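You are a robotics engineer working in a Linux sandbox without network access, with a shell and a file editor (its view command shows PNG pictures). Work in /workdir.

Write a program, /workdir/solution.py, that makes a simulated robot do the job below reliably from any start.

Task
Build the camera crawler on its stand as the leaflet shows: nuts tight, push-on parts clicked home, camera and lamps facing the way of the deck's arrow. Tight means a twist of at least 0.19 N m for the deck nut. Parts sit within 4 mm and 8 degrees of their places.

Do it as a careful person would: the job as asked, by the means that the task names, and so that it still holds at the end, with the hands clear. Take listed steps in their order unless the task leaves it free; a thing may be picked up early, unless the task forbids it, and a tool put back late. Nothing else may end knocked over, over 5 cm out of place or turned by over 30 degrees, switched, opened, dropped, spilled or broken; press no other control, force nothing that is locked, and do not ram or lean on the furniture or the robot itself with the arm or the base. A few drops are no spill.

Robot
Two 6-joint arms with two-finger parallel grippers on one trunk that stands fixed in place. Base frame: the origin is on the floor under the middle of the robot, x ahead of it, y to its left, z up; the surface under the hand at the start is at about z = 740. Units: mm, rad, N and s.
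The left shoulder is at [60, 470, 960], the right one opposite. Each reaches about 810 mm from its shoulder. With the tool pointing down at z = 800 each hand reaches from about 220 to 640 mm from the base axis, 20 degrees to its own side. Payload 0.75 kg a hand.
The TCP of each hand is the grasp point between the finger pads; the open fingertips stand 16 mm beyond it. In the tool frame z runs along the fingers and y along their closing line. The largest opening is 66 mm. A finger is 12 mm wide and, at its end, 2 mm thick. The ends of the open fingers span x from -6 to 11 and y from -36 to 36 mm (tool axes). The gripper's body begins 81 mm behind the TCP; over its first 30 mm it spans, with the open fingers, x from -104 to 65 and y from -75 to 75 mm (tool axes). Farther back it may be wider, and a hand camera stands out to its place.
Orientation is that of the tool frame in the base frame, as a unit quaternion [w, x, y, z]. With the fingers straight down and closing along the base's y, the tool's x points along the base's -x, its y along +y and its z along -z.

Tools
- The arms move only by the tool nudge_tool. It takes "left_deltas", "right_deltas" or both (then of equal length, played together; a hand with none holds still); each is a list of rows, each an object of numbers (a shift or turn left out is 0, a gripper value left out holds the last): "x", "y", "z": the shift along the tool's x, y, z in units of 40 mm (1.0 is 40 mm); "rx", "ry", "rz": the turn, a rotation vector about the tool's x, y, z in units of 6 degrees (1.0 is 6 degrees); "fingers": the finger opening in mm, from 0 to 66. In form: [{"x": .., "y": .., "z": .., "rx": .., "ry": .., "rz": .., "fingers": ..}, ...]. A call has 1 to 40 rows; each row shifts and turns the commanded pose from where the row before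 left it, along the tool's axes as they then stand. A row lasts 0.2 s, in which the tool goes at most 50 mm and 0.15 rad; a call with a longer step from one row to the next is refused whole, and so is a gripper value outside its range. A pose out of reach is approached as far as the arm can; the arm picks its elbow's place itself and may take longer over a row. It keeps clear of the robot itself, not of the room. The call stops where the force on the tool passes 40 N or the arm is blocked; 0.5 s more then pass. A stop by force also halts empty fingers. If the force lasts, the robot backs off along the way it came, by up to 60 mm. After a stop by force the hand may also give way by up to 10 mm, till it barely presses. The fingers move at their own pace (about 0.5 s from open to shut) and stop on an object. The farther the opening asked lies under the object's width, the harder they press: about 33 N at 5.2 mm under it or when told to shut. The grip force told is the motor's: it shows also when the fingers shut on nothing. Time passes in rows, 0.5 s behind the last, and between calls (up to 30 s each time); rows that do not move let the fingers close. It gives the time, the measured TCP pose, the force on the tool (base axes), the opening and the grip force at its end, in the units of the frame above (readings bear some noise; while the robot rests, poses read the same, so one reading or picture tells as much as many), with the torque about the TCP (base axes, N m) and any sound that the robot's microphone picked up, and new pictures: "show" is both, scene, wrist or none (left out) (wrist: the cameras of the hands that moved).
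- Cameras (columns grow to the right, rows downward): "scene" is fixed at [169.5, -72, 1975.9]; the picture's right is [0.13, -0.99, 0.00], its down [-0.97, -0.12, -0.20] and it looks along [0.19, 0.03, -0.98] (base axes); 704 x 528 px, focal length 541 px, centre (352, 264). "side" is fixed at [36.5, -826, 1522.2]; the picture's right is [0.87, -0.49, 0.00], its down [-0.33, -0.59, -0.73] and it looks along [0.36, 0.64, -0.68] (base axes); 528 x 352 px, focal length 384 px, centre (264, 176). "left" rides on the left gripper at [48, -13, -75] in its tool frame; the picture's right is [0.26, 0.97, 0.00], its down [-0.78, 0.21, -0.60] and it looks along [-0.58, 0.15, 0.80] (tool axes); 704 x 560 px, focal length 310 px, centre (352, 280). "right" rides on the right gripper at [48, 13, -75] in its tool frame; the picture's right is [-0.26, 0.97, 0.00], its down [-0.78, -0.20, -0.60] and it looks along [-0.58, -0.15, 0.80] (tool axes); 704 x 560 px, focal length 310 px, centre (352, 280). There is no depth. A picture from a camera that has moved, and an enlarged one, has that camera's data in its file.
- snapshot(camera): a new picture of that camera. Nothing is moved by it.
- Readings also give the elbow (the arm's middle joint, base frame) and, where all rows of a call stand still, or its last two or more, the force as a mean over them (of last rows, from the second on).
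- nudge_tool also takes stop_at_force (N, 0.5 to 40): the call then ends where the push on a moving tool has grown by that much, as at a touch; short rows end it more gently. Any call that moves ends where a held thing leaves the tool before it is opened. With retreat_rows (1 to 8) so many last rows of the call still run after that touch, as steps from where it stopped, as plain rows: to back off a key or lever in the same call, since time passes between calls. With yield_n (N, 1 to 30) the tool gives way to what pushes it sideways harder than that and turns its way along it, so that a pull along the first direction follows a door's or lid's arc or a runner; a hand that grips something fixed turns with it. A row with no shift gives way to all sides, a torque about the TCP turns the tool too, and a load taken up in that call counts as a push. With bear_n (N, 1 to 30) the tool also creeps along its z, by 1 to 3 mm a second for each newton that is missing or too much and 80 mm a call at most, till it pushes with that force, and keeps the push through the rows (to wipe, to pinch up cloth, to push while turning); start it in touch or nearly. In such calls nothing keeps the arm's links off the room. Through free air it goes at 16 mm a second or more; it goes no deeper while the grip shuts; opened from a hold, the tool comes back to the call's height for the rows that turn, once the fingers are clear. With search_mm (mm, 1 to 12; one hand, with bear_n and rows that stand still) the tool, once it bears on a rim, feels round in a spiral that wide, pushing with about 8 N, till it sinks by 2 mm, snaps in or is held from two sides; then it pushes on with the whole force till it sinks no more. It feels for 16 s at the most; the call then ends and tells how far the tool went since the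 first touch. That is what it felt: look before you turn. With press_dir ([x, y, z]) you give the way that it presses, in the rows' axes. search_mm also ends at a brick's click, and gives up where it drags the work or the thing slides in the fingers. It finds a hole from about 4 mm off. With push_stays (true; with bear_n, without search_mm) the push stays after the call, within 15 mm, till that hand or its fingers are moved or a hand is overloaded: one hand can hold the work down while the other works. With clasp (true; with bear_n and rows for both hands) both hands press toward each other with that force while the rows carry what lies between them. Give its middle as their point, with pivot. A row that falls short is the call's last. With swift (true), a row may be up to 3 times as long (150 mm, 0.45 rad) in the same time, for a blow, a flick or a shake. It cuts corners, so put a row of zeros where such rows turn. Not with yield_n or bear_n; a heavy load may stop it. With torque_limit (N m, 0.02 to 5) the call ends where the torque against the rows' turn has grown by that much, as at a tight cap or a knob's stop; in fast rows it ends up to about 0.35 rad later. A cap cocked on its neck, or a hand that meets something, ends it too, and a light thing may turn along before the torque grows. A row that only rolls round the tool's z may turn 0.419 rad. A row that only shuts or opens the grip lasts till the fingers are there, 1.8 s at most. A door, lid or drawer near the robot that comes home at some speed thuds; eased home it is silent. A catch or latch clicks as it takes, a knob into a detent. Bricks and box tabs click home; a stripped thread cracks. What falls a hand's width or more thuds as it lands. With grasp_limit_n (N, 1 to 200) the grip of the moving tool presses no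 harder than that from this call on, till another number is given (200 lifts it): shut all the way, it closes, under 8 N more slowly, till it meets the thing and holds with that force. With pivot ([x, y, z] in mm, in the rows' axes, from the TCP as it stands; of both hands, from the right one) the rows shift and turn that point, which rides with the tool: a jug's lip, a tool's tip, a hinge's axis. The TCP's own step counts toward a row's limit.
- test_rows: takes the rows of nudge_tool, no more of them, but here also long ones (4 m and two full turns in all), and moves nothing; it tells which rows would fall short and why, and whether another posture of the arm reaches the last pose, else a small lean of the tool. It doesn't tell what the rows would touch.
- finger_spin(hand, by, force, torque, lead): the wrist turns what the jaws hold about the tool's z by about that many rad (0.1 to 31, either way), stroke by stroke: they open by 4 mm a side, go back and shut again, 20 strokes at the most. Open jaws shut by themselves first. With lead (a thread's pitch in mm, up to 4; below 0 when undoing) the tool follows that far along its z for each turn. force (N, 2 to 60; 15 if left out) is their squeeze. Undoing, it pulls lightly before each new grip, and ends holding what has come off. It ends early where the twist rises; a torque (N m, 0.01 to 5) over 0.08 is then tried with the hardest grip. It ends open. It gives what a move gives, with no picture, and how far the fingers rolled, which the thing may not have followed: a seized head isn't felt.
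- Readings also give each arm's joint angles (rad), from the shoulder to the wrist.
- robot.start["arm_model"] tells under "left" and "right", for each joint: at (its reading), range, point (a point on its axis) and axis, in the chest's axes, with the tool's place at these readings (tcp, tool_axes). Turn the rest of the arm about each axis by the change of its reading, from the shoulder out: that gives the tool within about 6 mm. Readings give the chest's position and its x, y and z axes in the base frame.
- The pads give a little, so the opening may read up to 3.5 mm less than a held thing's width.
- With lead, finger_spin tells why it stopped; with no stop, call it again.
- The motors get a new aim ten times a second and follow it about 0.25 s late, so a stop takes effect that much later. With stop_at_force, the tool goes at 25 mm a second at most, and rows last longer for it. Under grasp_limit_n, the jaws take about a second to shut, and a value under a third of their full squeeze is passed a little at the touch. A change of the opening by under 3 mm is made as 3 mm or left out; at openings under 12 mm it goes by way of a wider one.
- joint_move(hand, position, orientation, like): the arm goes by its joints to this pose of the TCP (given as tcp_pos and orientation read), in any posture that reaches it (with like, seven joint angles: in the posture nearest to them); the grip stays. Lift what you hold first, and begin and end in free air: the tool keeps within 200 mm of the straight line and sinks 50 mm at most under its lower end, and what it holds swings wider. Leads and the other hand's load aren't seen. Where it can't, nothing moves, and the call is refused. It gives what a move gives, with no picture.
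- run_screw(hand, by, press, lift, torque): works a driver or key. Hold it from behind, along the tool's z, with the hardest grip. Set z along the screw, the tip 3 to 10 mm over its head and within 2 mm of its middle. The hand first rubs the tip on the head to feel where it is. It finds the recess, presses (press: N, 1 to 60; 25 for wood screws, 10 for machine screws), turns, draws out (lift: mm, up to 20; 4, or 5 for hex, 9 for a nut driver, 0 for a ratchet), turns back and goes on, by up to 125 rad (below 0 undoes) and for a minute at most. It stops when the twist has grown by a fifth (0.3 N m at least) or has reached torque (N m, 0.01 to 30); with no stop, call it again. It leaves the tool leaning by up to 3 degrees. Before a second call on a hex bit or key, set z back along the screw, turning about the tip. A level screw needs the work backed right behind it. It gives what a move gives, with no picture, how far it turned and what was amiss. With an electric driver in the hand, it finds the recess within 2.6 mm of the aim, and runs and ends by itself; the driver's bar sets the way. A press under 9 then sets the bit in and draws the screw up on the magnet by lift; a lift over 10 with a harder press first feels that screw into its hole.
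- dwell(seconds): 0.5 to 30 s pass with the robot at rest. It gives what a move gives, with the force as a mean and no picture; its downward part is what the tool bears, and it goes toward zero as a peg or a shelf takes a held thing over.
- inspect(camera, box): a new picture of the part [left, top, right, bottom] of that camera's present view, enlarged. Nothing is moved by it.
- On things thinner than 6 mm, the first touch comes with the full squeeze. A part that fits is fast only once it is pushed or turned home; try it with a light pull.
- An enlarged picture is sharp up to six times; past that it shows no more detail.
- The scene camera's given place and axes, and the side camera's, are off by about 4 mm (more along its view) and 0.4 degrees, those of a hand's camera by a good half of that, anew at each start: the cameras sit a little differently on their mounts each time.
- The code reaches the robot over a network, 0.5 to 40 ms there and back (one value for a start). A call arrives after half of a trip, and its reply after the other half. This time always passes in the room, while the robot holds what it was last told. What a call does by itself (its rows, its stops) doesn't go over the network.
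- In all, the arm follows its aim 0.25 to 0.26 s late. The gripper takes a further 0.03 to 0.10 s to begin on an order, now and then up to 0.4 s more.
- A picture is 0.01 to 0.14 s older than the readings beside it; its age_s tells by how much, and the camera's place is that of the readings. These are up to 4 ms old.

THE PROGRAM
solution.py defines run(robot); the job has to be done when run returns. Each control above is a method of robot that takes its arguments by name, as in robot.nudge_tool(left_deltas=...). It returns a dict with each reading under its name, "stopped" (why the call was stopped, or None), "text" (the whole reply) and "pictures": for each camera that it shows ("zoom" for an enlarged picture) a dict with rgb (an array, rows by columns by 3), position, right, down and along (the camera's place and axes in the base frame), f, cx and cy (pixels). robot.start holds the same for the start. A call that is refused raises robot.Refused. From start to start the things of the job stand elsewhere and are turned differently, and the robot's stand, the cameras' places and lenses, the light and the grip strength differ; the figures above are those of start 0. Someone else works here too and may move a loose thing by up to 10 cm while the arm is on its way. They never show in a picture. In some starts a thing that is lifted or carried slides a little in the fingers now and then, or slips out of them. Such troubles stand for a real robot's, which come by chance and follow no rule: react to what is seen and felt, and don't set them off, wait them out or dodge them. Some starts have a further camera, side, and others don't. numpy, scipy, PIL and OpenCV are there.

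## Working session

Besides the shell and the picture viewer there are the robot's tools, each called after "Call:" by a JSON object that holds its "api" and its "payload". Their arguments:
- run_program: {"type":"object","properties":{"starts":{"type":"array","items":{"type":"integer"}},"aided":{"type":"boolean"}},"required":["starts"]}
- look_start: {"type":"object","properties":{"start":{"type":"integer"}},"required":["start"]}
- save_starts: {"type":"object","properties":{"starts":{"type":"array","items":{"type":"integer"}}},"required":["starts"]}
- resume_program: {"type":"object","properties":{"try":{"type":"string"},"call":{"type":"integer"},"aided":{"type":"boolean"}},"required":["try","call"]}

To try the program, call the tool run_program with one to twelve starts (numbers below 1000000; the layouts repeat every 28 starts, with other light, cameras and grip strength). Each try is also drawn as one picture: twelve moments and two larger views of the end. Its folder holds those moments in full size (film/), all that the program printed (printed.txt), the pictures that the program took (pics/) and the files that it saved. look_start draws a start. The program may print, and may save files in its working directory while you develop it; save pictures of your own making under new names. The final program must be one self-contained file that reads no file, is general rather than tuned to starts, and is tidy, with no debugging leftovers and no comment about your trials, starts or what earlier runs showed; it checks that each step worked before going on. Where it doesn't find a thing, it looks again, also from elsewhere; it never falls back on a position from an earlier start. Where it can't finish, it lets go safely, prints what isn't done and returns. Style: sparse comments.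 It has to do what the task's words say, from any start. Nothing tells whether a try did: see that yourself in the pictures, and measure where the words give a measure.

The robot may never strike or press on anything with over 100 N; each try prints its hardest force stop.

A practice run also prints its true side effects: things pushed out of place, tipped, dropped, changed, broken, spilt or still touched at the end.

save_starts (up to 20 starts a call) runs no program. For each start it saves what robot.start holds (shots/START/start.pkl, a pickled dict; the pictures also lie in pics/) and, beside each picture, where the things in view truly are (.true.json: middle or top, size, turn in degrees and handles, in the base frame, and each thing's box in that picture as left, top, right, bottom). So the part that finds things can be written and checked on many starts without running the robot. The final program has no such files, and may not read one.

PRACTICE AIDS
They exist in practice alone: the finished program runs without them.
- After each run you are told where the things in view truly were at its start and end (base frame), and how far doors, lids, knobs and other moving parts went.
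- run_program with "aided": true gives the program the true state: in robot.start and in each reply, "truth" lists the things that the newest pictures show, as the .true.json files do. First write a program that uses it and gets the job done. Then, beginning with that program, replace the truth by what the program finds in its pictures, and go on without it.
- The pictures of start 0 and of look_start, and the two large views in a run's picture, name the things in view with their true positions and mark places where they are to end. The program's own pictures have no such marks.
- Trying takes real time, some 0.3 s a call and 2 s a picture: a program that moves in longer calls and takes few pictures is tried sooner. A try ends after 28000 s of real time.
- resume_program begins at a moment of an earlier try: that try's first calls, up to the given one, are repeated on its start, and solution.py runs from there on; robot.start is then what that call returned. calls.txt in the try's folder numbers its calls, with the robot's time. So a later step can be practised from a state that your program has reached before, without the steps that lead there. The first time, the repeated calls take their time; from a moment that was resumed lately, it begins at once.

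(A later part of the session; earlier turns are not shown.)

View /workdir/pics/m.png

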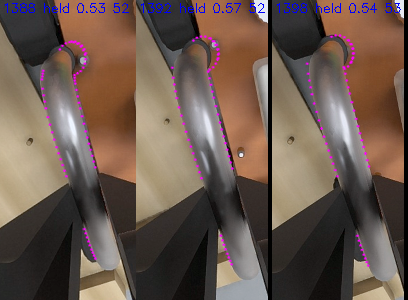

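```bash
cd /workdir/dev; wc -l p?_*.py; cat p6_find.py
```

```text
   222 p1_geom.py
   291 p2_vision.py
    54 p3_kin.py
   184 p4_parts.py
   294 p5_arm.py
   396 p6_find.py
   586 p7_plan.py
   964 p8_job.py
  2991 total


# ---------------------------------------------------------------- finding things

AREA_LO, AREA_HI = np.array([190, -720]), np.array([900, 940])
TRUNK_FRONT, TRUNK_TOP = 174, 900
HUE = np.array([0.1, 0.17, 0.15, 0.09, 0.05, 0.13, 0.055, 0.05, 0.09, 0.04, 0.07])
LIGHT = np.array([(70, 190), (35, 140), (45, 200), (50, 170), (45, 135), (60, 185), (75, 195), (32, 105), (8, 66),
                  (178, 255), (60, 255)])


def relief(shape, T):
    """The corner cell and the heights of the shape's top on a 1 mm grid."""
    corners = apply(T, shape.corners.reshape(-1, 3))
    lo, hi = np.floor(corners.min(0)[:2]).astype(int), np.ceil(corners.max(0)[:2]).astype(int) + 1
    heights = np.full(hi - lo, TABLE, np.float32)
    for s, box_corners in zip(shape.solids, corners.reshape(-1, 8, 3)):
        a, b = np.floor(box_corners.min(0)[:2]).astype(int), np.ceil(box_corners.max(0)[:2]).astype(int) + 1
        x, y = np.mgrid[a[0]:b[0], a[1]:b[1]]
        eye, down = apply(inv(T), np.stack([x, y, np.full(x.shape, 2000)], -1)), -T[2, :3]
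        slope = s.planes[:, :3] @ down + 1e-9
        t = -(eye @ s.planes[:, :3].T + s.planes[:, 3]) / slope
        enter, leave = t[..., slope < 0].max(-1, initial=0), t[..., slope > 0].min(-1, initial=1e6)
        if s.axis:
            w = unit(s.axis[1] - s.axis[0])
            o, e = np.cross(eye - s.axis[0], w), np.cross(down, w) + 1e-6
            disc = (o @ e) ** 2 - e @ e * ((o * o).sum(-1) - s.radius ** 2)
            root = np.sqrt(np.maximum(disc, 0))
            enter, leave = np.maximum(enter, (-o @ e - root) / (e @ e)), np.minimum(leave, (root - o @ e) / (e @ e))
        patch = heights[a[0] - lo[0]:b[0] - lo[0], a[1] - lo[1]:b[1] - lo[1]]
        np.maximum(patch, np.where(enter < leave, 2000 - enter, 0), out=patch)
    return lo, heights


class Terrain:
    """The heights of things on the table, on a 1 mm grid."""

    def __init__(self, things):
        self.heights = np.full(AREA_HI - AREA_LO, TABLE, np.float32)
        self.wider = {0: self.heights}
        for thing in things:
            if thing.relief is None or not np.allclose(thing.relief[0], thing.T, atol=2e-3):
                thing.relief = thing.T, *relief(thing.shape, thing.T)
            corner, heights = thing.relief[1] - AREA_LO, thing.relief[2]
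            a, b = np.maximum(corner, 0), np.minimum(corner + heights.shape, self.heights.shape)
            if (b > a).all():
                patch, (i, j), (k, m) = self.heights[a[0]:b[0], a[1]:b[1]], a - corner, b - corner
                np.maximum(patch, heights[i:k, j:m], out=patch)

    def under(self, points, margin=0):
        if margin not in self.wider:
            disc = cv2.getStructuringElement(cv2.MORPH_ELLIPSE, (2 * margin + 1,) * 2)
            self.wider[margin] = cv2.dilate(self.heights, disc)
        return lookup(self.wider[margin], points)

    def room(self, points, margin=0):
        """How high the lowest of the points stands over what lies within the margin of it, be that the robot's trunk."""
        return (points[..., 2] - np.where(points[..., 0] < TRUNK_FRONT + margin / 2, TRUNK_TOP, self.under(points, margin))).min(-1)


def lookup(grid, points):
    cell = np.clip((points[..., :2] - AREA_LO + 0.5).astype(int), 0, np.array(grid.shape) - 1)
    return grid[cell[..., 0], cell[..., 1]]


def slid(kind, T, eye, rise):
    """The pose moved along the line of sight from eye till it has risen so far."""
    sight = apply(T, kind.shape.middle) - eye
    return frame(sight * rise / min(sight[2], -0.4 * norm(sight))) @ T


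def restings(kind, T, terrain, eye, degrees):
    """The resting pose next to T, on the line of sight from eye, on each level of the ground there."""
    up = min((rest[2, :3] @ S[:3, :3].T for rest in kind.rests for S in kind.twins), key=lambda u: -u @ T[2, :3])
    if angle(up, T[2, :3]) > degrees:
        return []
    middle = apply(T, kind.shape.middle)
    T = frame(middle, align(T[:3, :3] @ up, EZ)) @ frame(-middle) @ T
    points = apply(T, kind.shape.skin)
    low = points[:, 2].min()
    levels, counts = np.unique(terrain.under(points[points[:, 2] < low + 1]).round(), return_counts=True)
    return [slid(kind, T, eye, level - low) for level in levels[np.argsort(-counts)[:2]] if abs(level - low) < 14]


def settled(kind, T, terrain, eye):
    """The resting pose next to T where the thing lies on level ground, else T."""
    for rest in restings(kind, T, terrain, eye, 14):
        points = apply(rest, kind.shape.skin)
        if np.ptp(terrain.under(points[points[:, 2] < points[:, 2].min() + 1], 2)) < 1 and terrain.room(points) > -0.5:
            return rest
    return T


def tipped(kind, T, terrain):
    """The pose tipped and lowered till the thing rests on uneven ground."""
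    for _ in range(3):
        points, middle = apply(T, kind.shape.skin), apply(T, kind.shape.middle)
        levers = np.c_[np.ones(len(points)), np.cross(points - middle, EZ)[:, :2]]
        step = linprog((1, 0, 0), -levers, points[:, 2] - terrain.under(points), bounds=((-99, 99), (-0.1, 0.1), (-0.1, 0.1))).x
        T = T if step is None else frame(middle + step[0] * EZ, rot(np.r_[step[1:], 0])) @ frame(-middle) @ T
    return T


def seek_thing(view, kind, T, prior, others, mm, turns=(0,)):
    """Like seek; the gleam on a nut that lies on its side can pass for its edge, so that is also tried to either side."""
    fits = [seek(view, kind.shape, T, prior, others, mm, turns)]
    if kind is NUT and abs(T[2, 2]) < 0.7 and fits[0].score > 0.3:
        side = np.cross(fits[0].T[:3, 2], EZ)
        fits += [seek(view, kind.shape, frame(d * side) @ S, prior, others, 2)
                 for S, d in ((T, 0), *((fits[0].T, d) for d in (-7, -3.5, 3.5, 7)))]
    return max(fits, key=lambda f: f.score)


def fit_lying(view, kind, T, terrain, others, mm):
    """Fit a thing that lies about, and most likely lies level."""
    def search(T, prior, mm):
        return seek_thing(view, kind, T, prior, others, mm, (0, -12, 12) if mm > 8 else (0,))

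    def sunk(T):
        points = apply(T, kind.shape.skin)
        return np.percentile(terrain.under(points) - points[:, 2], 97)

    eye, found = view.T[:3, 3], search(T, spread((mm, mm, 5), 8), mm)
    rests = [(S, 3) for S in restings(kind, found.T, terrain, eye, 25)]
    rests += [(S, mm) for S in restings(kind, T, terrain, eye, 14) if found.score < 0.55 or kind is NUT]
    levels = [search(S, spread((mm, mm, 0.5), (0.5, 0.5, 5)), mm) for S, mm in rests]
    level = max((f for f in levels if sunk(f.T) < 4), key=lambda f: f.score, default=None)
    best = max(found.score, level.score if level else 0)
    if best < 0.65 and np.ptp(terrain.under(apply(found.T, kind.shape.skin))) > 3:
        leaning = max((search(tipped(kind, S, terrain), spread((mm, mm, 1), (1.5, 1.5, 5)), mm) for S in (T, found.T)), key=lambda f: f.score)
        if leaning.score > 1.12 * best:
            return leaning
    if level and level.score > (0.7 if sunk(found.T) > 2.5 else 0.9) * found.score:
        return level
    return found._replace(T=slid(kind, found.T, eye, np.clip(sunk(found.T), 0, 3)))


def paint_odds(rgb):
    """For each pixel, the log odds of each paint against the bare ground, and how much it looks like the table."""
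    rgb = rgb.astype(np.float32)
    hue, light = tint(rgb), np.log(rgb.mean(-1) + 1)

    def like(centre, width, lo, hi, glare=0.0):
        centre = centre * np.clip(hue @ centre / (centre @ centre), 1 - glare, 1)[..., None]
        off = ((hue - centre) ** 2).sum(-1) / width ** 2 + (light - np.clip(light, np.log(lo), np.log(hi))) ** 2 / 0.01
        return (1 + off / 6) ** -4

    table = like(tint(TABLE_GREY), 0.035, 112, 176)
    likes = [like(TINTS[p], HUE[p], *LIGHT[p], 0.35 * (p <= GREEN)) for p in range(len(HUE))]
    ground = table + likes[WOOD] + 0.25 * like(tint(TABLE_GREY), 0.04, 80, 120)
    odds = [np.log((a + 0.04) / ((table if p == WOOD else ground) + 0.04)) for p, a in enumerate(likes)]
    odds[METAL] = np.maximum(odds[METAL], 0.2)
    return np.clip(np.dstack(odds), -2, 2.5).astype(np.float32), table


def marked(view, kind, T, others=()):
    """From -1 to 1: whether the kind's mark shows where this pose puts it; 0 where the view can't tell."""
    if kind not in MARKS:
        return 0.0
    normal, inside, beside, _ = MARKS[kind]
    facing = unit(apply(inv(T), view.T[:3, 3]) - inside.mean(0)) @ normal
    colours = []
    for points in (inside, beside):
        c = apply(inv(view.T) @ T, points + normal)
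        seen = view.shows(apply(T, points), 2) & (cast([(kind.shape, T), *others], view.T, c / c[:, 2:])[0] > c[:, 2] - 2)
        if facing < 0.12 or seen.mean() < 0.3:
            return 0.0
        colours.append(view.sample(view.pixels(apply(T, points[seen]))).mean(0) + 15)
    contrast = np.log(colours[0][0] / colours[1][0]) * (1 if kind in (BATTERY, RECEIVER) else -1)
    if kind is LAMP:
        contrast = 1.5 * (0.38 - tint(colours[0])[1])
    return float(np.clip(contrast / 0.16 - 1, -1, 1) * min(1, facing / 0.35))


def lookalikes(kind, T):
    return [T] + [T @ S for S in (MARKS[kind].lookalikes if kind in MARKS else ())]


class Thing:
    """Something on the table; votes gather the evidence for each of its lookalike poses."""

    on_stand = None

    def __init__(self, kind, T):
        self.kind, self.shape, self.T, self.relief = kind, kind.shape, T, None
        self.votes = np.zeros(len(lookalikes(kind, T)))

    @property
    def middle(self):
        return apply(self.T, self.shape.middle)

    @property
    def sure(self):
        return self.votes[0] > self.votes[1:].max(initial=-9) + 0.75

    def vote(self, view, others=(), terrain=None):
        """Weigh the lookalike poses by the view and take the likeliest; given the terrain, the thing lies on it."""
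        def laid(T):
            return fit_lying(view, self.kind, settled(self.kind, T, terrain, view.T[:3, 3]), terrain, others, 4)

        poses = lookalikes(self.kind, self.T)
        if len(poses) > 1:
            evidence = np.zeros(len(poses))
            if terrain and self.kind is LAMP:
                poses, scores, _, _ = zip(*map(laid, poses))
                evidence = 5 * (np.array(scores) - max(scores))
            evidence += [marked(view, self.kind, T, others) for T in poses]
            self.votes += min(1.0, 0.4 / view.grain(self.middle)) * evidence
            best = int(self.votes.argmax())
            self.T, self.votes = poses[best], np.roll(self.votes, -best)
            if terrain and best:
                self.T = laid(self.T).T


Find = namedtuple("Find", "merit T")


class Finder:
    """Finds things in a white-balanced view, given those that are known already and points where there are none."""

    def __init__(self, view, known, ghosts=()):
        self.view, self.known = view, []
        self.small = view.shrunk(1.8 / view.grain(view.on_level(view.size / 2, TABLE)))
        self.odds, table = paint_odds(self.small.rgb)
        v, u = np.indices(table.shape) + 0.5
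        ground = self.small.on_level(np.dstack([u, v]), TABLE)[..., :2]
        self.within_reach = np.min([np.linalg.norm(ground - shoulder(side)[:2], axis=2) for side in SIDES], 0) < 770
        self.bare = ((table > 0.12) & ((ground > AREA_LO) & (ground < AREA_HI)).all(-1)).astype(np.uint8)
        labels, stats = cv2.connectedComponentsWithStats(cv2.morphologyEx(self.bare, cv2.MORPH_OPEN, np.ones((5, 5))))[1:3]
        large = (stats[:, 4] > 0.15 * stats[1:, 4].max(initial=1))[labels] & (labels > 0)
        self.top = np.zeros_like(self.bare)
        if large.any():
            cv2.fillConvexPoly(self.top, cv2.convexHull(cv2.findNonZero(large.astype(np.uint8))), 1)
        self.open = (cv2.dilate(self.top, np.ones((25, 25))) > 0) & (self.small.render(view.hidden) == ANY)
        for point in ghosts:
            self.open &= np.linalg.norm(np.dstack([u, v]) - self.small.pixels(point), axis=2) > 14
        self.rims = cv2.erode(self.top, np.ones((5, 5))) == 0
        self.odds[self.rims] *= np.where(np.arange(len(HUE)) < WOOD, 0.5, 0).astype(np.float32)
        blue = cv2.morphologyEx((self.odds[..., BLUE] > np.where(self.rims, 0.8, 1.6)).astype(np.uint8), cv2.MORPH_CLOSE, np.ones((7, 7)))
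        for contour in cv2.findContours(blue, cv2.RETR_EXTERNAL, cv2.CHAIN_APPROX_SIMPLE)[0]:
            cut_off = (contour < 2).any() or (contour > self.small.size - 3).any()
            if cv2.contourArea(contour) * 1.8 ** 2 > (1500 if cut_off else 6500):
                cloth = cv2.fillConvexPoly(0 * blue, cv2.convexHull(contour), 1)
                self.open[cv2.dilate(cloth, np.ones((7, 7))) > 0] = self.top[cv2.dilate(cloth, np.ones((61, 61))) > 0] = 0
        for thing in known:
            self.accept(thing)

    def ground(self):
        """Where the bare table and what stands on it are, on the terrain's grid."""
        x, y = np.mgrid[AREA_LO[0]:AREA_HI[0], AREA_LO[1]:AREA_HI[1]]
        uv = self.small.pixels(np.dstack([x, y, np.full(x.shape, TABLE)])).astype(np.float32)
        return cv2.remap(self.top, uv, None, cv2.INTER_NEAREST)

    def accept(self, thing):
        self.known.append(thing)
        covered = (self.small.render([(thing.shape, thing.T)]) != ANY).astype(np.uint8)
        if thing.kind in (RACK, BOARD):
            self.odds[covered > 0, WOOD] = 0
            line = outline(self.small, thing.shape, thing.T)
            u, v = self.small.pixels(apply(thing.T, line.points)).astype(int).T
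            covered[:] = 0
            covered[v, u] = 1
        else:
            self.open &= cv2.dilate(covered, np.ones((21, 21) if thing.kind is LEAFLET else (3, 3))) == 0
        self.rims |= cv2.dilate(covered, np.ones((5, 5))) > 0

    def reopen(self):
        """Search also where the known things don't look as they should."""
        paints = self.small.render([(t.shape, t.T) for t in self.known if t.kind not in FIXTURES] + self.view.hidden)
        odd = (paints < METAL) & (np.take_along_axis(self.odds, np.minimum(paints, METAL)[..., None], 2)[..., 0] < 0)
        odd = cv2.dilate(cv2.morphologyEx(odd.astype(np.uint8), cv2.MORPH_OPEN, np.ones((4, 4))), np.ones((9, 9))) > 0
        self.open, self.rims = self.open | odd, self.rims & ~odd

    def peaks(self, signal, size, most):
        signal = cv2.GaussianBlur(signal * self.open, (0, 0), size)
        found, first = [], signal.max()
        while len(found) < most and signal.max() > 0.25 * first:
            found.append(cv2.minMaxLoc(signal)[3])
            cv2.circle(signal, found[-1], max(int(3.2 * size), 8), 0, -1)
        return np.array(found).reshape(-1, 2) + 0.5

    def seeds(self, kind, most):
        """The likeliest pixels for that kind, by its key paint."""
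        size = {WHEEL: 7, CAMERA: 5, BAR: 3, ANTENNA: 3}.get(kind, kind.shape.reach / 6)
        return self.peaks(np.maximum(self.odds[..., kind.key], 0), size, most)

    def nut_seeds(self, most):
        """The likeliest pixels for a nut's hole, a dark spot in a grey disc, and for a nut on its side, by mere contrast."""
        rgb = cv2.GaussianBlur(self.small.rgb.astype(np.float32), (0, 0), 0.7)
        light = np.log(rgb.mean(2) + 10)
        disc = light - 2 * np.linalg.norm(tint(rgb), axis=2)
        ring = np.min([np.roll(disc, step, (0, 1)) for step in ((0, 4), (0, -4), (4, 0), (-4, 0), *grid((-3, 3), (-3, 3)))], 0)
        return (self.peaks(np.maximum(ring - light, 0) * self.within_reach, 0.6, most),
                self.peaks(np.abs(light - cv2.GaussianBlur(light, (0, 0), 3)) * ~self.rims * self.within_reach, 3.6, most + 3))

    def support(self, kind, T):
        """From 0 to 1: how well the paints are where this pose puts them."""
        paints = self.small.render([(kind.shape, T)])
        v, u = np.nonzero(paints != ANY)
        return float((self.odds[v, u, paints[v, u]] * self.open[v, u]).sum()) * self.small.grain(T[:3, 3]) ** 2

    def guesses(self, kind, seed):
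        """Poses near the seed, best first, from matching the kind's silhouettes in paint."""
        reach, middle = kind.shape.reach, self.small.on_level(seed, TABLE + 15)
        k = max(1, round(min(reach / 16, 9) / self.small.grain(middle)))
        r = int(1.15 * reach / self.small.grain(middle) / k) + 1
        paints = np.unique(kind.shape.paint)
        corner = seed.astype(int) - 2 * r * k
        v, u = (np.clip(corner[i] + np.arange(4 * r * k) + 1, 0, self.small.size[i] + 1) for i in (1, 0))
        window = np.pad(self.odds[..., paints] * self.open[..., None], ((1, 1), (1, 1), (0, 0)))[np.ix_(v, u)]
        window = window.reshape(4 * r, k, 4 * r, k, -1).mean((1, 3))
        lens = View(np.zeros((2 * r, 2 * r, 3)), self.small.f / k, *((self.small.centre - corner) / k - r), self.small.T)
        yaws = range(-24, 25, 6) if kind in FIXTURES else range(0, 360, 15)
        found = []
        for n, rest in enumerate(kind.rests):
            ground = self.small.on_level(seed, TABLE + 4 + apply(rest, kind.shape.middle)[2]) * (1, 1, 0) + (0, 0, TABLE + 4)
            tried = []
            for yaw in yaws:
                T = frame(ground) @ turn(EZ, yaw) @ rest
                if tried and (np.abs((T @ kind.twins)[:, None, :3, :3] - tried).max((2, 3)) < 0.02).any():
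                    continue
                tried.append(T[:3, :3])
                mask = (lens.render([(kind.shape, T)])[..., None] == paints).astype(np.float32)
                _, best, _, at = cv2.minMaxLoc(cv2.matchTemplate(window, mask, cv2.TM_CCORR))
                c = apply(T, kind.shape.middle)
                found.append(Find(best * lens.grain(c) ** 2 * (1 - 0.01 * n), frame(lens.on_level(lens.pixels(c) + at - r, c[2]) - c) @ T))
        return sorted(found, key=lambda f: -f.merit)

    def lay(self, kind, T, terrain):
        """The pose slid along the line of sight till it lies on the terrain."""
        for _ in range(2):
            points = apply(T, kind.shape.skin)
            sunk = np.sort(terrain.under(points) - points[:, 2])[-4] if kind not in FIXTURES else TABLE - T[2, 3]
            T = slid(kind, T, self.view.T[:3, 3], sunk)
        return T

    def refine(self, kind, T, mm):
        others = [(t.shape, t.T) for t in self.known if t.kind not in FIXTURES and norm(t.middle - T[:3, 3]) < 250]
        flat = kind in (*FIXTURES, STAND)
        prior = spread((15, 15, 0.1), (0.05, 0.05, 8)) if flat else spread((10, 10, 2), 3 if kind is NUT else 9)
        view = self.view.shrunk(kind.shape.reach / 150 / self.view.grain(T[:3, 3]))
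        return seek_thing(view, kind, T, prior, others + self.view.hidden, mm, (-5, 0, 5) if kind in (STAND, CHASSIS, DECK) else (0,))

    def shortlist(self, kind, count, thorough):
        """Rough poses that are worth fitting."""
        if kind is NUT:
            holes, spots = ([frame(self.small.on_level(seed, TABLE + z) - (0, 0, z)) for seed in seeds]
                            for z, seeds in zip((25, 15), self.nut_seeds(count + 2)))
            return ([T @ way for T in holes + spots * thorough for way in kind.rests[::2]]
                    + [T @ S @ kind.rests[1] for T in spots * thorough for S in spins(20)])
        seeds = self.seeds(kind, count + (kind is RACK if kind in FIXTURES else 3 + 3 * thorough))
        if kind is RACK:
            seeds = sorted(seeds, key=lambda seed: self.small.on_level(seed, TABLE)[1])[:1]
        pools = [self.guesses(kind, seed) for seed in seeds]
        poses = []
        for pool in pools:
            picked = []
            for merit, T in pool:
                if merit < max(0.75 * pool[0].merit, 0.35 * max(p[0].merit for p in pools)) or len(picked) > len(kind.rests) + 3 * (kind in FIXTURES):
                    break
                if all(norm(gap(kind.twin_near(T, S), S) * (1, 1, 1, 50, 50, 50)) > 20 for S in picked):
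                    picked.append(T)
            poses += picked
        return poses

    def take(self, kind, count, poses, mm, lenient=False):
        """Fit the poses and accept up to count of them."""
        pool, things = [], []
        for T in poses:
            F = self.refine(kind, T, mm)
            least = (0.12 if kind in FIXTURES else 0.6 if kind is NUT else 0.3) * (1 if not lenient else 0.76 if kind is NUT else 0.7)
            if F.score > least and F.count > 35 * (kind is NUT):
                merit = (F.score - 0.8 * least) * F.count * (1 if kind is NUT else self.support(kind, F.T))
                pool += [Find(merit * (1 + 0.45 * marked(self.view, kind, S)), S) for S in lookalikes(kind, F.T)]
        for merit, T in sorted(pool, key=lambda f: -f.merit):
            thing = Thing(kind, T)
            uv = self.small.pixels(apply(T, kind.shape.skin)).clip(0, self.small.size - 1).astype(int)
            if len(things) < count and merit > 0.3 * max(f.merit for f in pool) > 0 and (kind in FIXTURES or self.open[uv[:, 1], uv[:, 0]].mean() > 0.5):
                things.append(thing)
                self.accept(thing)
        return things

    def find(self, kind, count):
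        """Up to count new things of that kind."""
        fixtures = [t for t in self.known if t.kind in FIXTURES]
        places = [t.T @ T for t in fixtures if t.kind is RACK for T in RACK_PLACES.get(kind, ())]
        places = [T for T in places if all(t.kind is not kind or norm(t.T[:3, 3] - T[:3, 3]) > 15 for t in self.known)]
        things = self.take(kind, count, places, 5)
        terrain = Terrain([t for t in self.known if t.kind in (*FIXTURES, STAND) or t.on_stand is not None])
        for thorough in (False, False, True):
            if len(things) < count:
                poses = [self.lay(kind, T, terrain) for T in self.shortlist(kind, count - len(things), thorough)]
                things += self.take(kind, count - len(things), poses, 10 + kind.shape.reach / 15, thorough)
        for thing in things if kind not in FIXTURES else ():
            thing.T = settled(kind, thing.T, terrain, self.view.T[:3, 3])
        return things
```

```bash
cd /workdir/dev; cat p2_vision.py
```

```text
# ---------------------------------------------------------------- pictures

ORANGE, RED, YELLOW, GREEN, MOSS, BLUE, WOOD, SLATE, BLACK, WHITE, METAL, FINGER, ANY = range(13)
COLOURS = np.array([(215, 125, 68), (165, 47, 45), (200, 158, 40), (72, 145, 88), (75, 110, 95), (80, 112, 190),
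                    (180, 158, 120), (72, 74, 81), (38, 38, 40), (210, 209, 207), (150, 151, 157), (25, 25, 25),
                    (140, 140, 140)], np.float32)
TABLE_GREY = np.array([150, 155, 162], np.float32)
TOLERANCE = np.array([0.3, 0.36, 0.28, 0.26, 0.2, 0.3, 0.2, 0.22, 0.26, 0.2, 0.4, 0.3, 9], np.float32)
TINT = np.array([[0.707, -0.707, 0], [0.408, 0.408, -0.816]], np.float32).T


def tint(rgb):
    return rgb @ TINT / (rgb.mean(-1, keepdims=True) + 12)


TINTS = tint(COLOURS)


class View:
    """A picture with its camera; T is the camera's pose (x right, y down, z along)."""

    def __init__(self, rgb, f, cx, cy, T):
        self.rgb, self.f, self.centre, self.T = rgb, f, np.array([cx, cy]), T
        self.size, self.hidden = np.array(rgb.shape[1::-1]), []

    @classmethod
    def of(cls, picture, gains=1.0):
        u, _, vt = np.linalg.svd(np.array([picture[k] for k in ("right", "down", "along")], float).T)
        return cls(picture["rgb"], picture["f"], picture["cx"], picture["cy"], frame(picture["position"], u @ vt)).tinted(gains)

    def tinted(self, gains):
        self.rgb = np.clip(self.rgb * np.float32(gains) + 0.5, 0, 255).astype(np.uint8)
        self.__dict__.pop("smooth", None)
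        return self

    @cached_property
    def smooth(self):
        return cv2.GaussianBlur(cv2.cvtColor(self.rgb, cv2.COLOR_RGB2RGBA).astype(np.float32), (0, 0), 0.7)

    def cut(self, point, mm):
        """The part of the view within so many mm of that point."""
        uv, r = self.pixels(point), mm / self.grain(point)
        lo = np.clip(uv - r, 0, self.size - 8).astype(int)
        hi = np.clip(uv + r, lo + 8, self.size).astype(int)
        return View(self.rgb[lo[1]:hi[1], lo[0]:hi[0]], self.f, *(self.centre - lo), self.T)

    def rays(self, uv):
        uv = np.asarray(uv, float)
        return np.concatenate([(uv - self.centre) / self.f, np.ones_like(uv[..., :1])], -1)

    def render(self, things):
        """The paint that each pixel shows of these (shape, pose) pairs."""
        paints = np.full(self.rgb.shape[:2], ANY)
        depths = np.full(paints.shape, np.inf)
        for shape, T in things:
            uv = self.pixels(apply(T, shape.corners.reshape(-1, 3)))
            (u0, v0), (u1, v1) = (np.clip(a, 0, self.size).astype(int) for a in (uv.min(0), uv.max(0) + 1))
            v, u = np.mgrid[v0:v1, u0:u1].reshape(2, -1)
            depth, paint, _ = shape.cast(inv(self.T) @ T, self.rays(np.c_[u, v] + 0.5))
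            k = depth < depths[v, u]
            depths[v[k], u[k]], paints[v[k], u[k]] = depth[k], paint[k]
        return paints

    def shrunk(self, k):
        if k < 1.25:
            return self
        rgb = cv2.resize(self.rgb, None, fx=1 / k, fy=1 / k, interpolation=cv2.INTER_AREA)
        view = View(rgb, self.f / k, *(self.centre / k), self.T)
        view.hidden = self.hidden
        return view

    def pixels(self, points):
        c = apply(inv(self.T), points)
        return self.centre + self.f * c[..., :2] / np.maximum(c[..., 2:], 1)

    def grain(self, point):
        """Millimetres a pixel at that point."""
        return max(apply(inv(self.T), point)[2], 20) / self.f

    def shows(self, point, margin=0):
        uv = self.pixels(point)
        return ((uv > margin) & (uv < self.size - margin)).all(-1)

    def on_level(self, uv, z):
        d = self.rays(uv) @ self.T[:3, :3].T
        return self.T[:3, 3] + d * (z - self.T[2, 3]) / d[..., 2:]

    def sample(self, uv):
        flat = (uv - 0.5).astype(np.float32).reshape(len(uv), -1, 2)
        out = cv2.remap(self.smooth, flat, None, cv2.INTER_LINEAR, borderMode=cv2.BORDER_REPLICATE)
        return out[..., :3].reshape(*uv.shape[:-1], 3)


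def cast(things, eye, rays):
    """Depth, paint and normal of the nearest of (shape, pose) pairs along each ray of a camera at eye."""
    depth, paint, normal = np.full(len(rays), 1e4), np.full(len(rays), ANY), np.tile(eye[2, :3], (len(rays), 1))
    if len(rays):
        lo, hi, back = rays.min(0)[:2], rays.max(0)[:2], inv(eye)
        for shape, T in things:
            T = back @ T
            c = apply(T, shape.middle)
            if c[2] > 1.5 * shape.reach:
                uv = c[:2] / c[2]
                if norm(uv - np.clip(uv, lo, hi)) > shape.reach * (1 + norm(uv)) / (c[2] - shape.reach):
                    continue
            d, p, n = shape.cast(T, rays)
            k = d < depth
            depth[k], paint[k], normal[k] = d[k], p[k], n[k]
    return depth, paint, normal


Outline = namedtuple("Outline", "points across paints shades weight")


def crests(edges, eye):
    """Where the edge points appear from eye: round edges and tubes show their outermost line."""
    sight = unit(eye - edges[:, :3])
    side = unit(np.cross(edges[:, 3:6], sight))
    n1, n2, rounding, radius = edges[:, 6:9], edges[:, 9:12], edges[:, 12:13], edges[:, 13:]
    facing = 1 * ((n1 * sight).sum(1) > 0) + ((n2 * sight).sum(1) > 0)
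    facing[radius[:, 0] != 0] = 1
    out = np.where(radius != 0, side * np.sign(radius), unit(n1 + n2))
    sharp = edges[:, :3] + side * radius
    crest = np.where((facing == 1)[:, None], side * np.sign((side * out).sum(1))[:, None], out)
    return sharp + rounding * (crest - n1 - n2), sharp + 0.06 * out, side, facing, np.abs((edges[:, 3:6] * sight).sum(1))


def outline(view, shape, T, others=(), most=900):
    """The shape's edge points that the view should show, with the paint and brightness on either side."""
    C = inv(view.T) @ T
    points, outside, side, facing, lean = crests(shape.edges, inv(C)[:3, 3])
    c = apply(C, outside)
    k = np.flatnonzero((facing > 0) & (c[:, 2] > 15) & (lean < 0.97) & view.shows(apply(T, points), 4))
    k = k[np.unique(np.linspace(0, len(k) - 1, min(len(k), 2 * most)).astype(int))] if len(k) else k
    things = [(shape, T), *others]
    k = k[cast(things, view.T, c[k] / c[k, 2:])[0] > c[k, 2] - 0.8]
    across = unit((side[k] @ C[:3, :3].T)[:, :2])
    rays, step = c[k] / c[k, 2:], np.c_[across, np.zeros(len(k))] * 1.3 / view.f
    depth, paints, normals = (a.reshape(2, len(k), *a.shape[1:]) for a in cast(things, view.T, np.r_[rays - step, rays + step]))
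    glancing = np.abs((normals * unit(rays)).sum(-1)) < 0.25
    paints = np.where(glancing & (paints == BLUE), ANY, paints)
    crease = (normals[0] * normals[1]).sum(1) < 0.85
    jump = np.abs(depth[0] - depth[1]) > 4 + 8 * c[k, 2] / view.f
    weight = np.where(paints[0] != paints[1], 1.0, np.where(crease, 0.6, 0.3 * jump))
    weight *= np.where((facing[k] == 2) & (shape.edges[k, 12] > 0), 0.4, 1) * (paints != FINGER).all(0)
    weight *= np.sqrt(1 - lean[k] ** 2)
    shades = COLOURS.mean(1)[paints] * (0.68 + 0.32 * normals @ view.T[2, :3])
    keep = weight > 0
    return Outline(points[k][keep], across[keep], paints.T[keep], shades.T[keep], weight[keep])


def likeness(line, a, b):
    """From 0 to 1: how much the colours a and b, on the two sides of each edge point, look like that edge."""
    la, lb = a.mean(-1), b.mean(-1)
    ta, tb = tint(a), tint(b)
    step = (lb - la) / (0.5 * (la + lb) + 20)
    contrast = np.sqrt(step ** 2 + 2 * ((tb - ta) ** 2).sum(-1))
    score = contrast ** 2 / (contrast ** 2 + 0.1 ** 2)

    def match(t, paint):
        own = TINTS[paint][:, None]
        own = own * np.clip((t * own).sum(-1) / ((own * own).sum(-1) + 1e-6), 0.75, 1)[..., None]
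        return np.exp(-0.5 * (((t - own) ** 2).sum(-1) / TOLERANCE[paint][:, None] ** 2) ** 2)

    pa, pb = line.paints.T
    for own, other, t in ((pa, pb, ta), (pb, pa, tb)):
        score *= 0.06 + 0.94 * match(t, own)
        score *= 1 - 0.85 * ((own != other) & (other <= BLUE))[:, None] * match(t, other) * (1 - match(t, own) * (own != ANY)[:, None])
    expected = np.log(line.shades[:, 1] / line.shades[:, 0])
    shiny, vivid = (line.paints == METAL).any(1), (line.paints <= BLUE).any(1) & (pa != pb)
    sure = np.clip((np.abs(expected) - np.where(shiny | vivid, 0.8, 0.2)) * 3, 0, 0.9)
    return score * (1 - sure[:, None] * (step * np.sign(expected)[:, None] < 0)), contrast


def edge_choices(view, line, T, span):
    """For each edge point the three best edges across it: their offsets in pixels and their likeness."""
    uv = view.pixels(apply(T, line.points))
    t = np.arange(-span - 2, span + 3.0)
    along = line.across[:, ::-1] * (1, -1)
    at = uv[:, None] + t[:, None] * line.across[:, None]
    strip = sum(view.sample(at + s * along[:, None]) for s in (-1.2, 0, 1.2)) / 3
    slope = np.linalg.norm(strip[:, 2:] - strip[:, :-2], axis=2)
    left, mid, right = slope[:, :-2], slope[:, 1:-1], slope[:, 2:]
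    score = likeness(line, strip[:, :-4], strip[:, 4:])[0] * ((mid >= left) & (mid > right))
    offset = t[2:-2] + np.clip(0.5 * (left - right) / np.minimum(left - 2 * mid + right, -1e-6), -0.5, 0.5)
    best = np.argsort(-score, axis=1)[:, :3]
    return (uv * line.across).sum(1)[:, None] + np.take_along_axis(offset, best, 1), np.take_along_axis(score, best, 1)


def best_shift(view, line, T, span):
    """The shift in pixels at which the outline fits best, and how well."""
    k = np.unique(np.linspace(0, len(line.weight) - 1, 160).astype(int))
    line = Outline(*(a[k] for a in line))
    steps = np.array([s for s in itertools.product(range(-span, span + 1), repeat=2) if norm(s) <= span + 0.5], float)
    at = view.pixels(apply(T, line.points))[:, None] + steps
    score = line.weight @ likeness(line, *(view.sample(at + s * line.across[:, None]) for s in (-1.1, 1.1)))[0]
    score /= line.weight.sum()
    best = np.argmax(score * (1 - 0.15 * (steps ** 2).sum(1) / span ** 2))
    return steps[best], float(score[best])


def spread(mm, degrees):
    """Information matrix of a pose known to so many mm and degrees (one value each, or one per axis)."""
    return np.diag(1 / np.r_[np.ones(3) * mm, np.ones(3) * degrees * DEG] ** 2)


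Fit = namedtuple("Fit", "T score count info")


def fit(views, shape, T, prior, others=(), spans=(6, 3, 2), start=None):
    """Refine the pose by the shape's edges in the views; prior is the information that T itself carries."""
    guess, T = T, T if start is None else start
    score, count, info = 0.0, 0.0, prior
    for span in spans:
        seen = []
        for view in views:
            line = outline(view, shape, T, others(view) if callable(others) else others)
            if len(line.weight) > 3:
                seen.append((view, line, *edge_choices(view, line, T, span)))
        if not seen:
            return Fit(T, 0.0, 0.0, prior)
        for width in np.geomspace(span * 0.7, max(span * 0.25, 0.6), 4):
            info, pull, hits, count = prior.copy(), prior @ gap(T, guess), 0.0, 0.0
            for view, line, places, scores in seen:
                world = apply(T, line.points)
                c = apply(inv(view.T), world)
                misses = places - (view.pixels(world) * line.across).sum(1)[:, None]
                odds = scores * np.exp(-0.5 * (misses / width) ** 2)
                pick = odds.argmax(1)[:, None]
                miss, w = np.take_along_axis(misses, pick, 1)[:, 0], odds.max(1) * line.weight
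                g = np.c_[line.across, -(line.across * c[:, :2]).sum(1) / c[:, 2]] * view.f / c[:, 2:] @ view.T[:3, :3].T
                J = np.c_[g, np.cross(world - T[:3, 3], g)]
                trust = w / (1 + len(w) / 150) / (width ** 2 + (0.25 / view.grain(T[:3, 3])) ** 2)
                info += J.T @ (J * trust[:, None])
                pull += J.T @ (miss * trust)
                slack = max(1.0, 0.5 / view.grain(T[:3, 3]))
                hits += line.weight @ (scores * np.exp(-0.5 * (misses / slack) ** 2)).max(1)
                count += line.weight.sum()
            T = moved(T, np.linalg.solve(info, pull))
            score = hits / count
    return Fit(T, float(score), float(count), info)


def seek(view, shape, T, prior, others, mm, turns=(0,), depths=(0,)):
    """Like fit, from a guess that may be so many mm off; turns and depths are further guesses along the line of sight."""
    middle = apply(T, shape.middle)
    view = view.cut(middle, 1.5 * shape.reach + 2 * mm + 10)
    fine, sight = view.grain(middle), unit(middle - view.T[:3, 3])
    rough = view.shrunk(mm / 11 / fine)
    grain, best = rough.grain(middle), Fit(T, 0.0, 0.0, prior)
    for degrees, depth in itertools.product(turns, depths):
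        start = frame(middle + sight * depth, rot(sight * degrees * DEG)) @ shift(*-middle) @ T
        line = outline(rough, shape, start, others)
        if len(line.weight) > 7:
            step = best_shift(rough, line, start, int(np.ceil(mm / grain)))[0]
            start = moved(start, np.r_[rough.T[:3, :2] @ step * grain, 0, 0, 0])
            best = max(best, fit([rough], shape, T, prior, others, (4, 3), start), key=lambda f: f.score)
    while best.count and grain > 1.2 * fine:
        grain = max(grain / 2.5, fine)
        best = fit([view.shrunk(grain / fine)], shape, T, prior, others, (5, 3), best.T)
    return best


def white_balance(view):
    """Gains that give the table its usual grey."""
    x, y = np.mgrid[330:680:5, -450:700:5].reshape(2, -1)
    points = np.c_[x, y, np.full(len(x), TABLE)]
    points = points[view.shows(points, 3)]
    if len(points) < 200:
        return np.ones(3)
    rgb = view.sample(view.pixels(points))
    rgb = rgb[np.linalg.norm(tint(rgb) - tint(TABLE_GREY), axis=1) < 0.17]
    if len(rgb) < 100:
        return np.ones(3)
    level = rgb.mean(1)
    return TABLE_GREY / np.median(rgb[level > 0.6 * np.percentile(level, 85)], axis=0)


def mosaic(whole, tiles):
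    """One large view made of enlarged pictures from the same camera."""
    k = tiles[0].f / whole.f
    rgb = cv2.resize(whole.rgb, None, fx=k, fy=k, interpolation=cv2.INTER_LINEAR)
    for tile in tiles:
        a = tiles[0].f / tile.f
        M = np.c_[np.eye(2) * a, k * whole.centre - 0.5 - a * (tile.centre - 0.5)]
        where = cv2.warpAffine(np.full(tile.rgb.shape[:2], 255, np.uint8), M, rgb.shape[1::-1]) == 255
        part = cv2.warpAffine(tile.rgb, M, rgb.shape[1::-1], flags=cv2.INTER_CUBIC, borderMode=cv2.BORDER_REPLICATE)[where]
        rgb[where] = np.clip(part * (rgb[where].mean(0) / part.mean(0)), 0, 255)
    return View(rgb, whole.f * k, *(whole.centre * k), whole.T)
```

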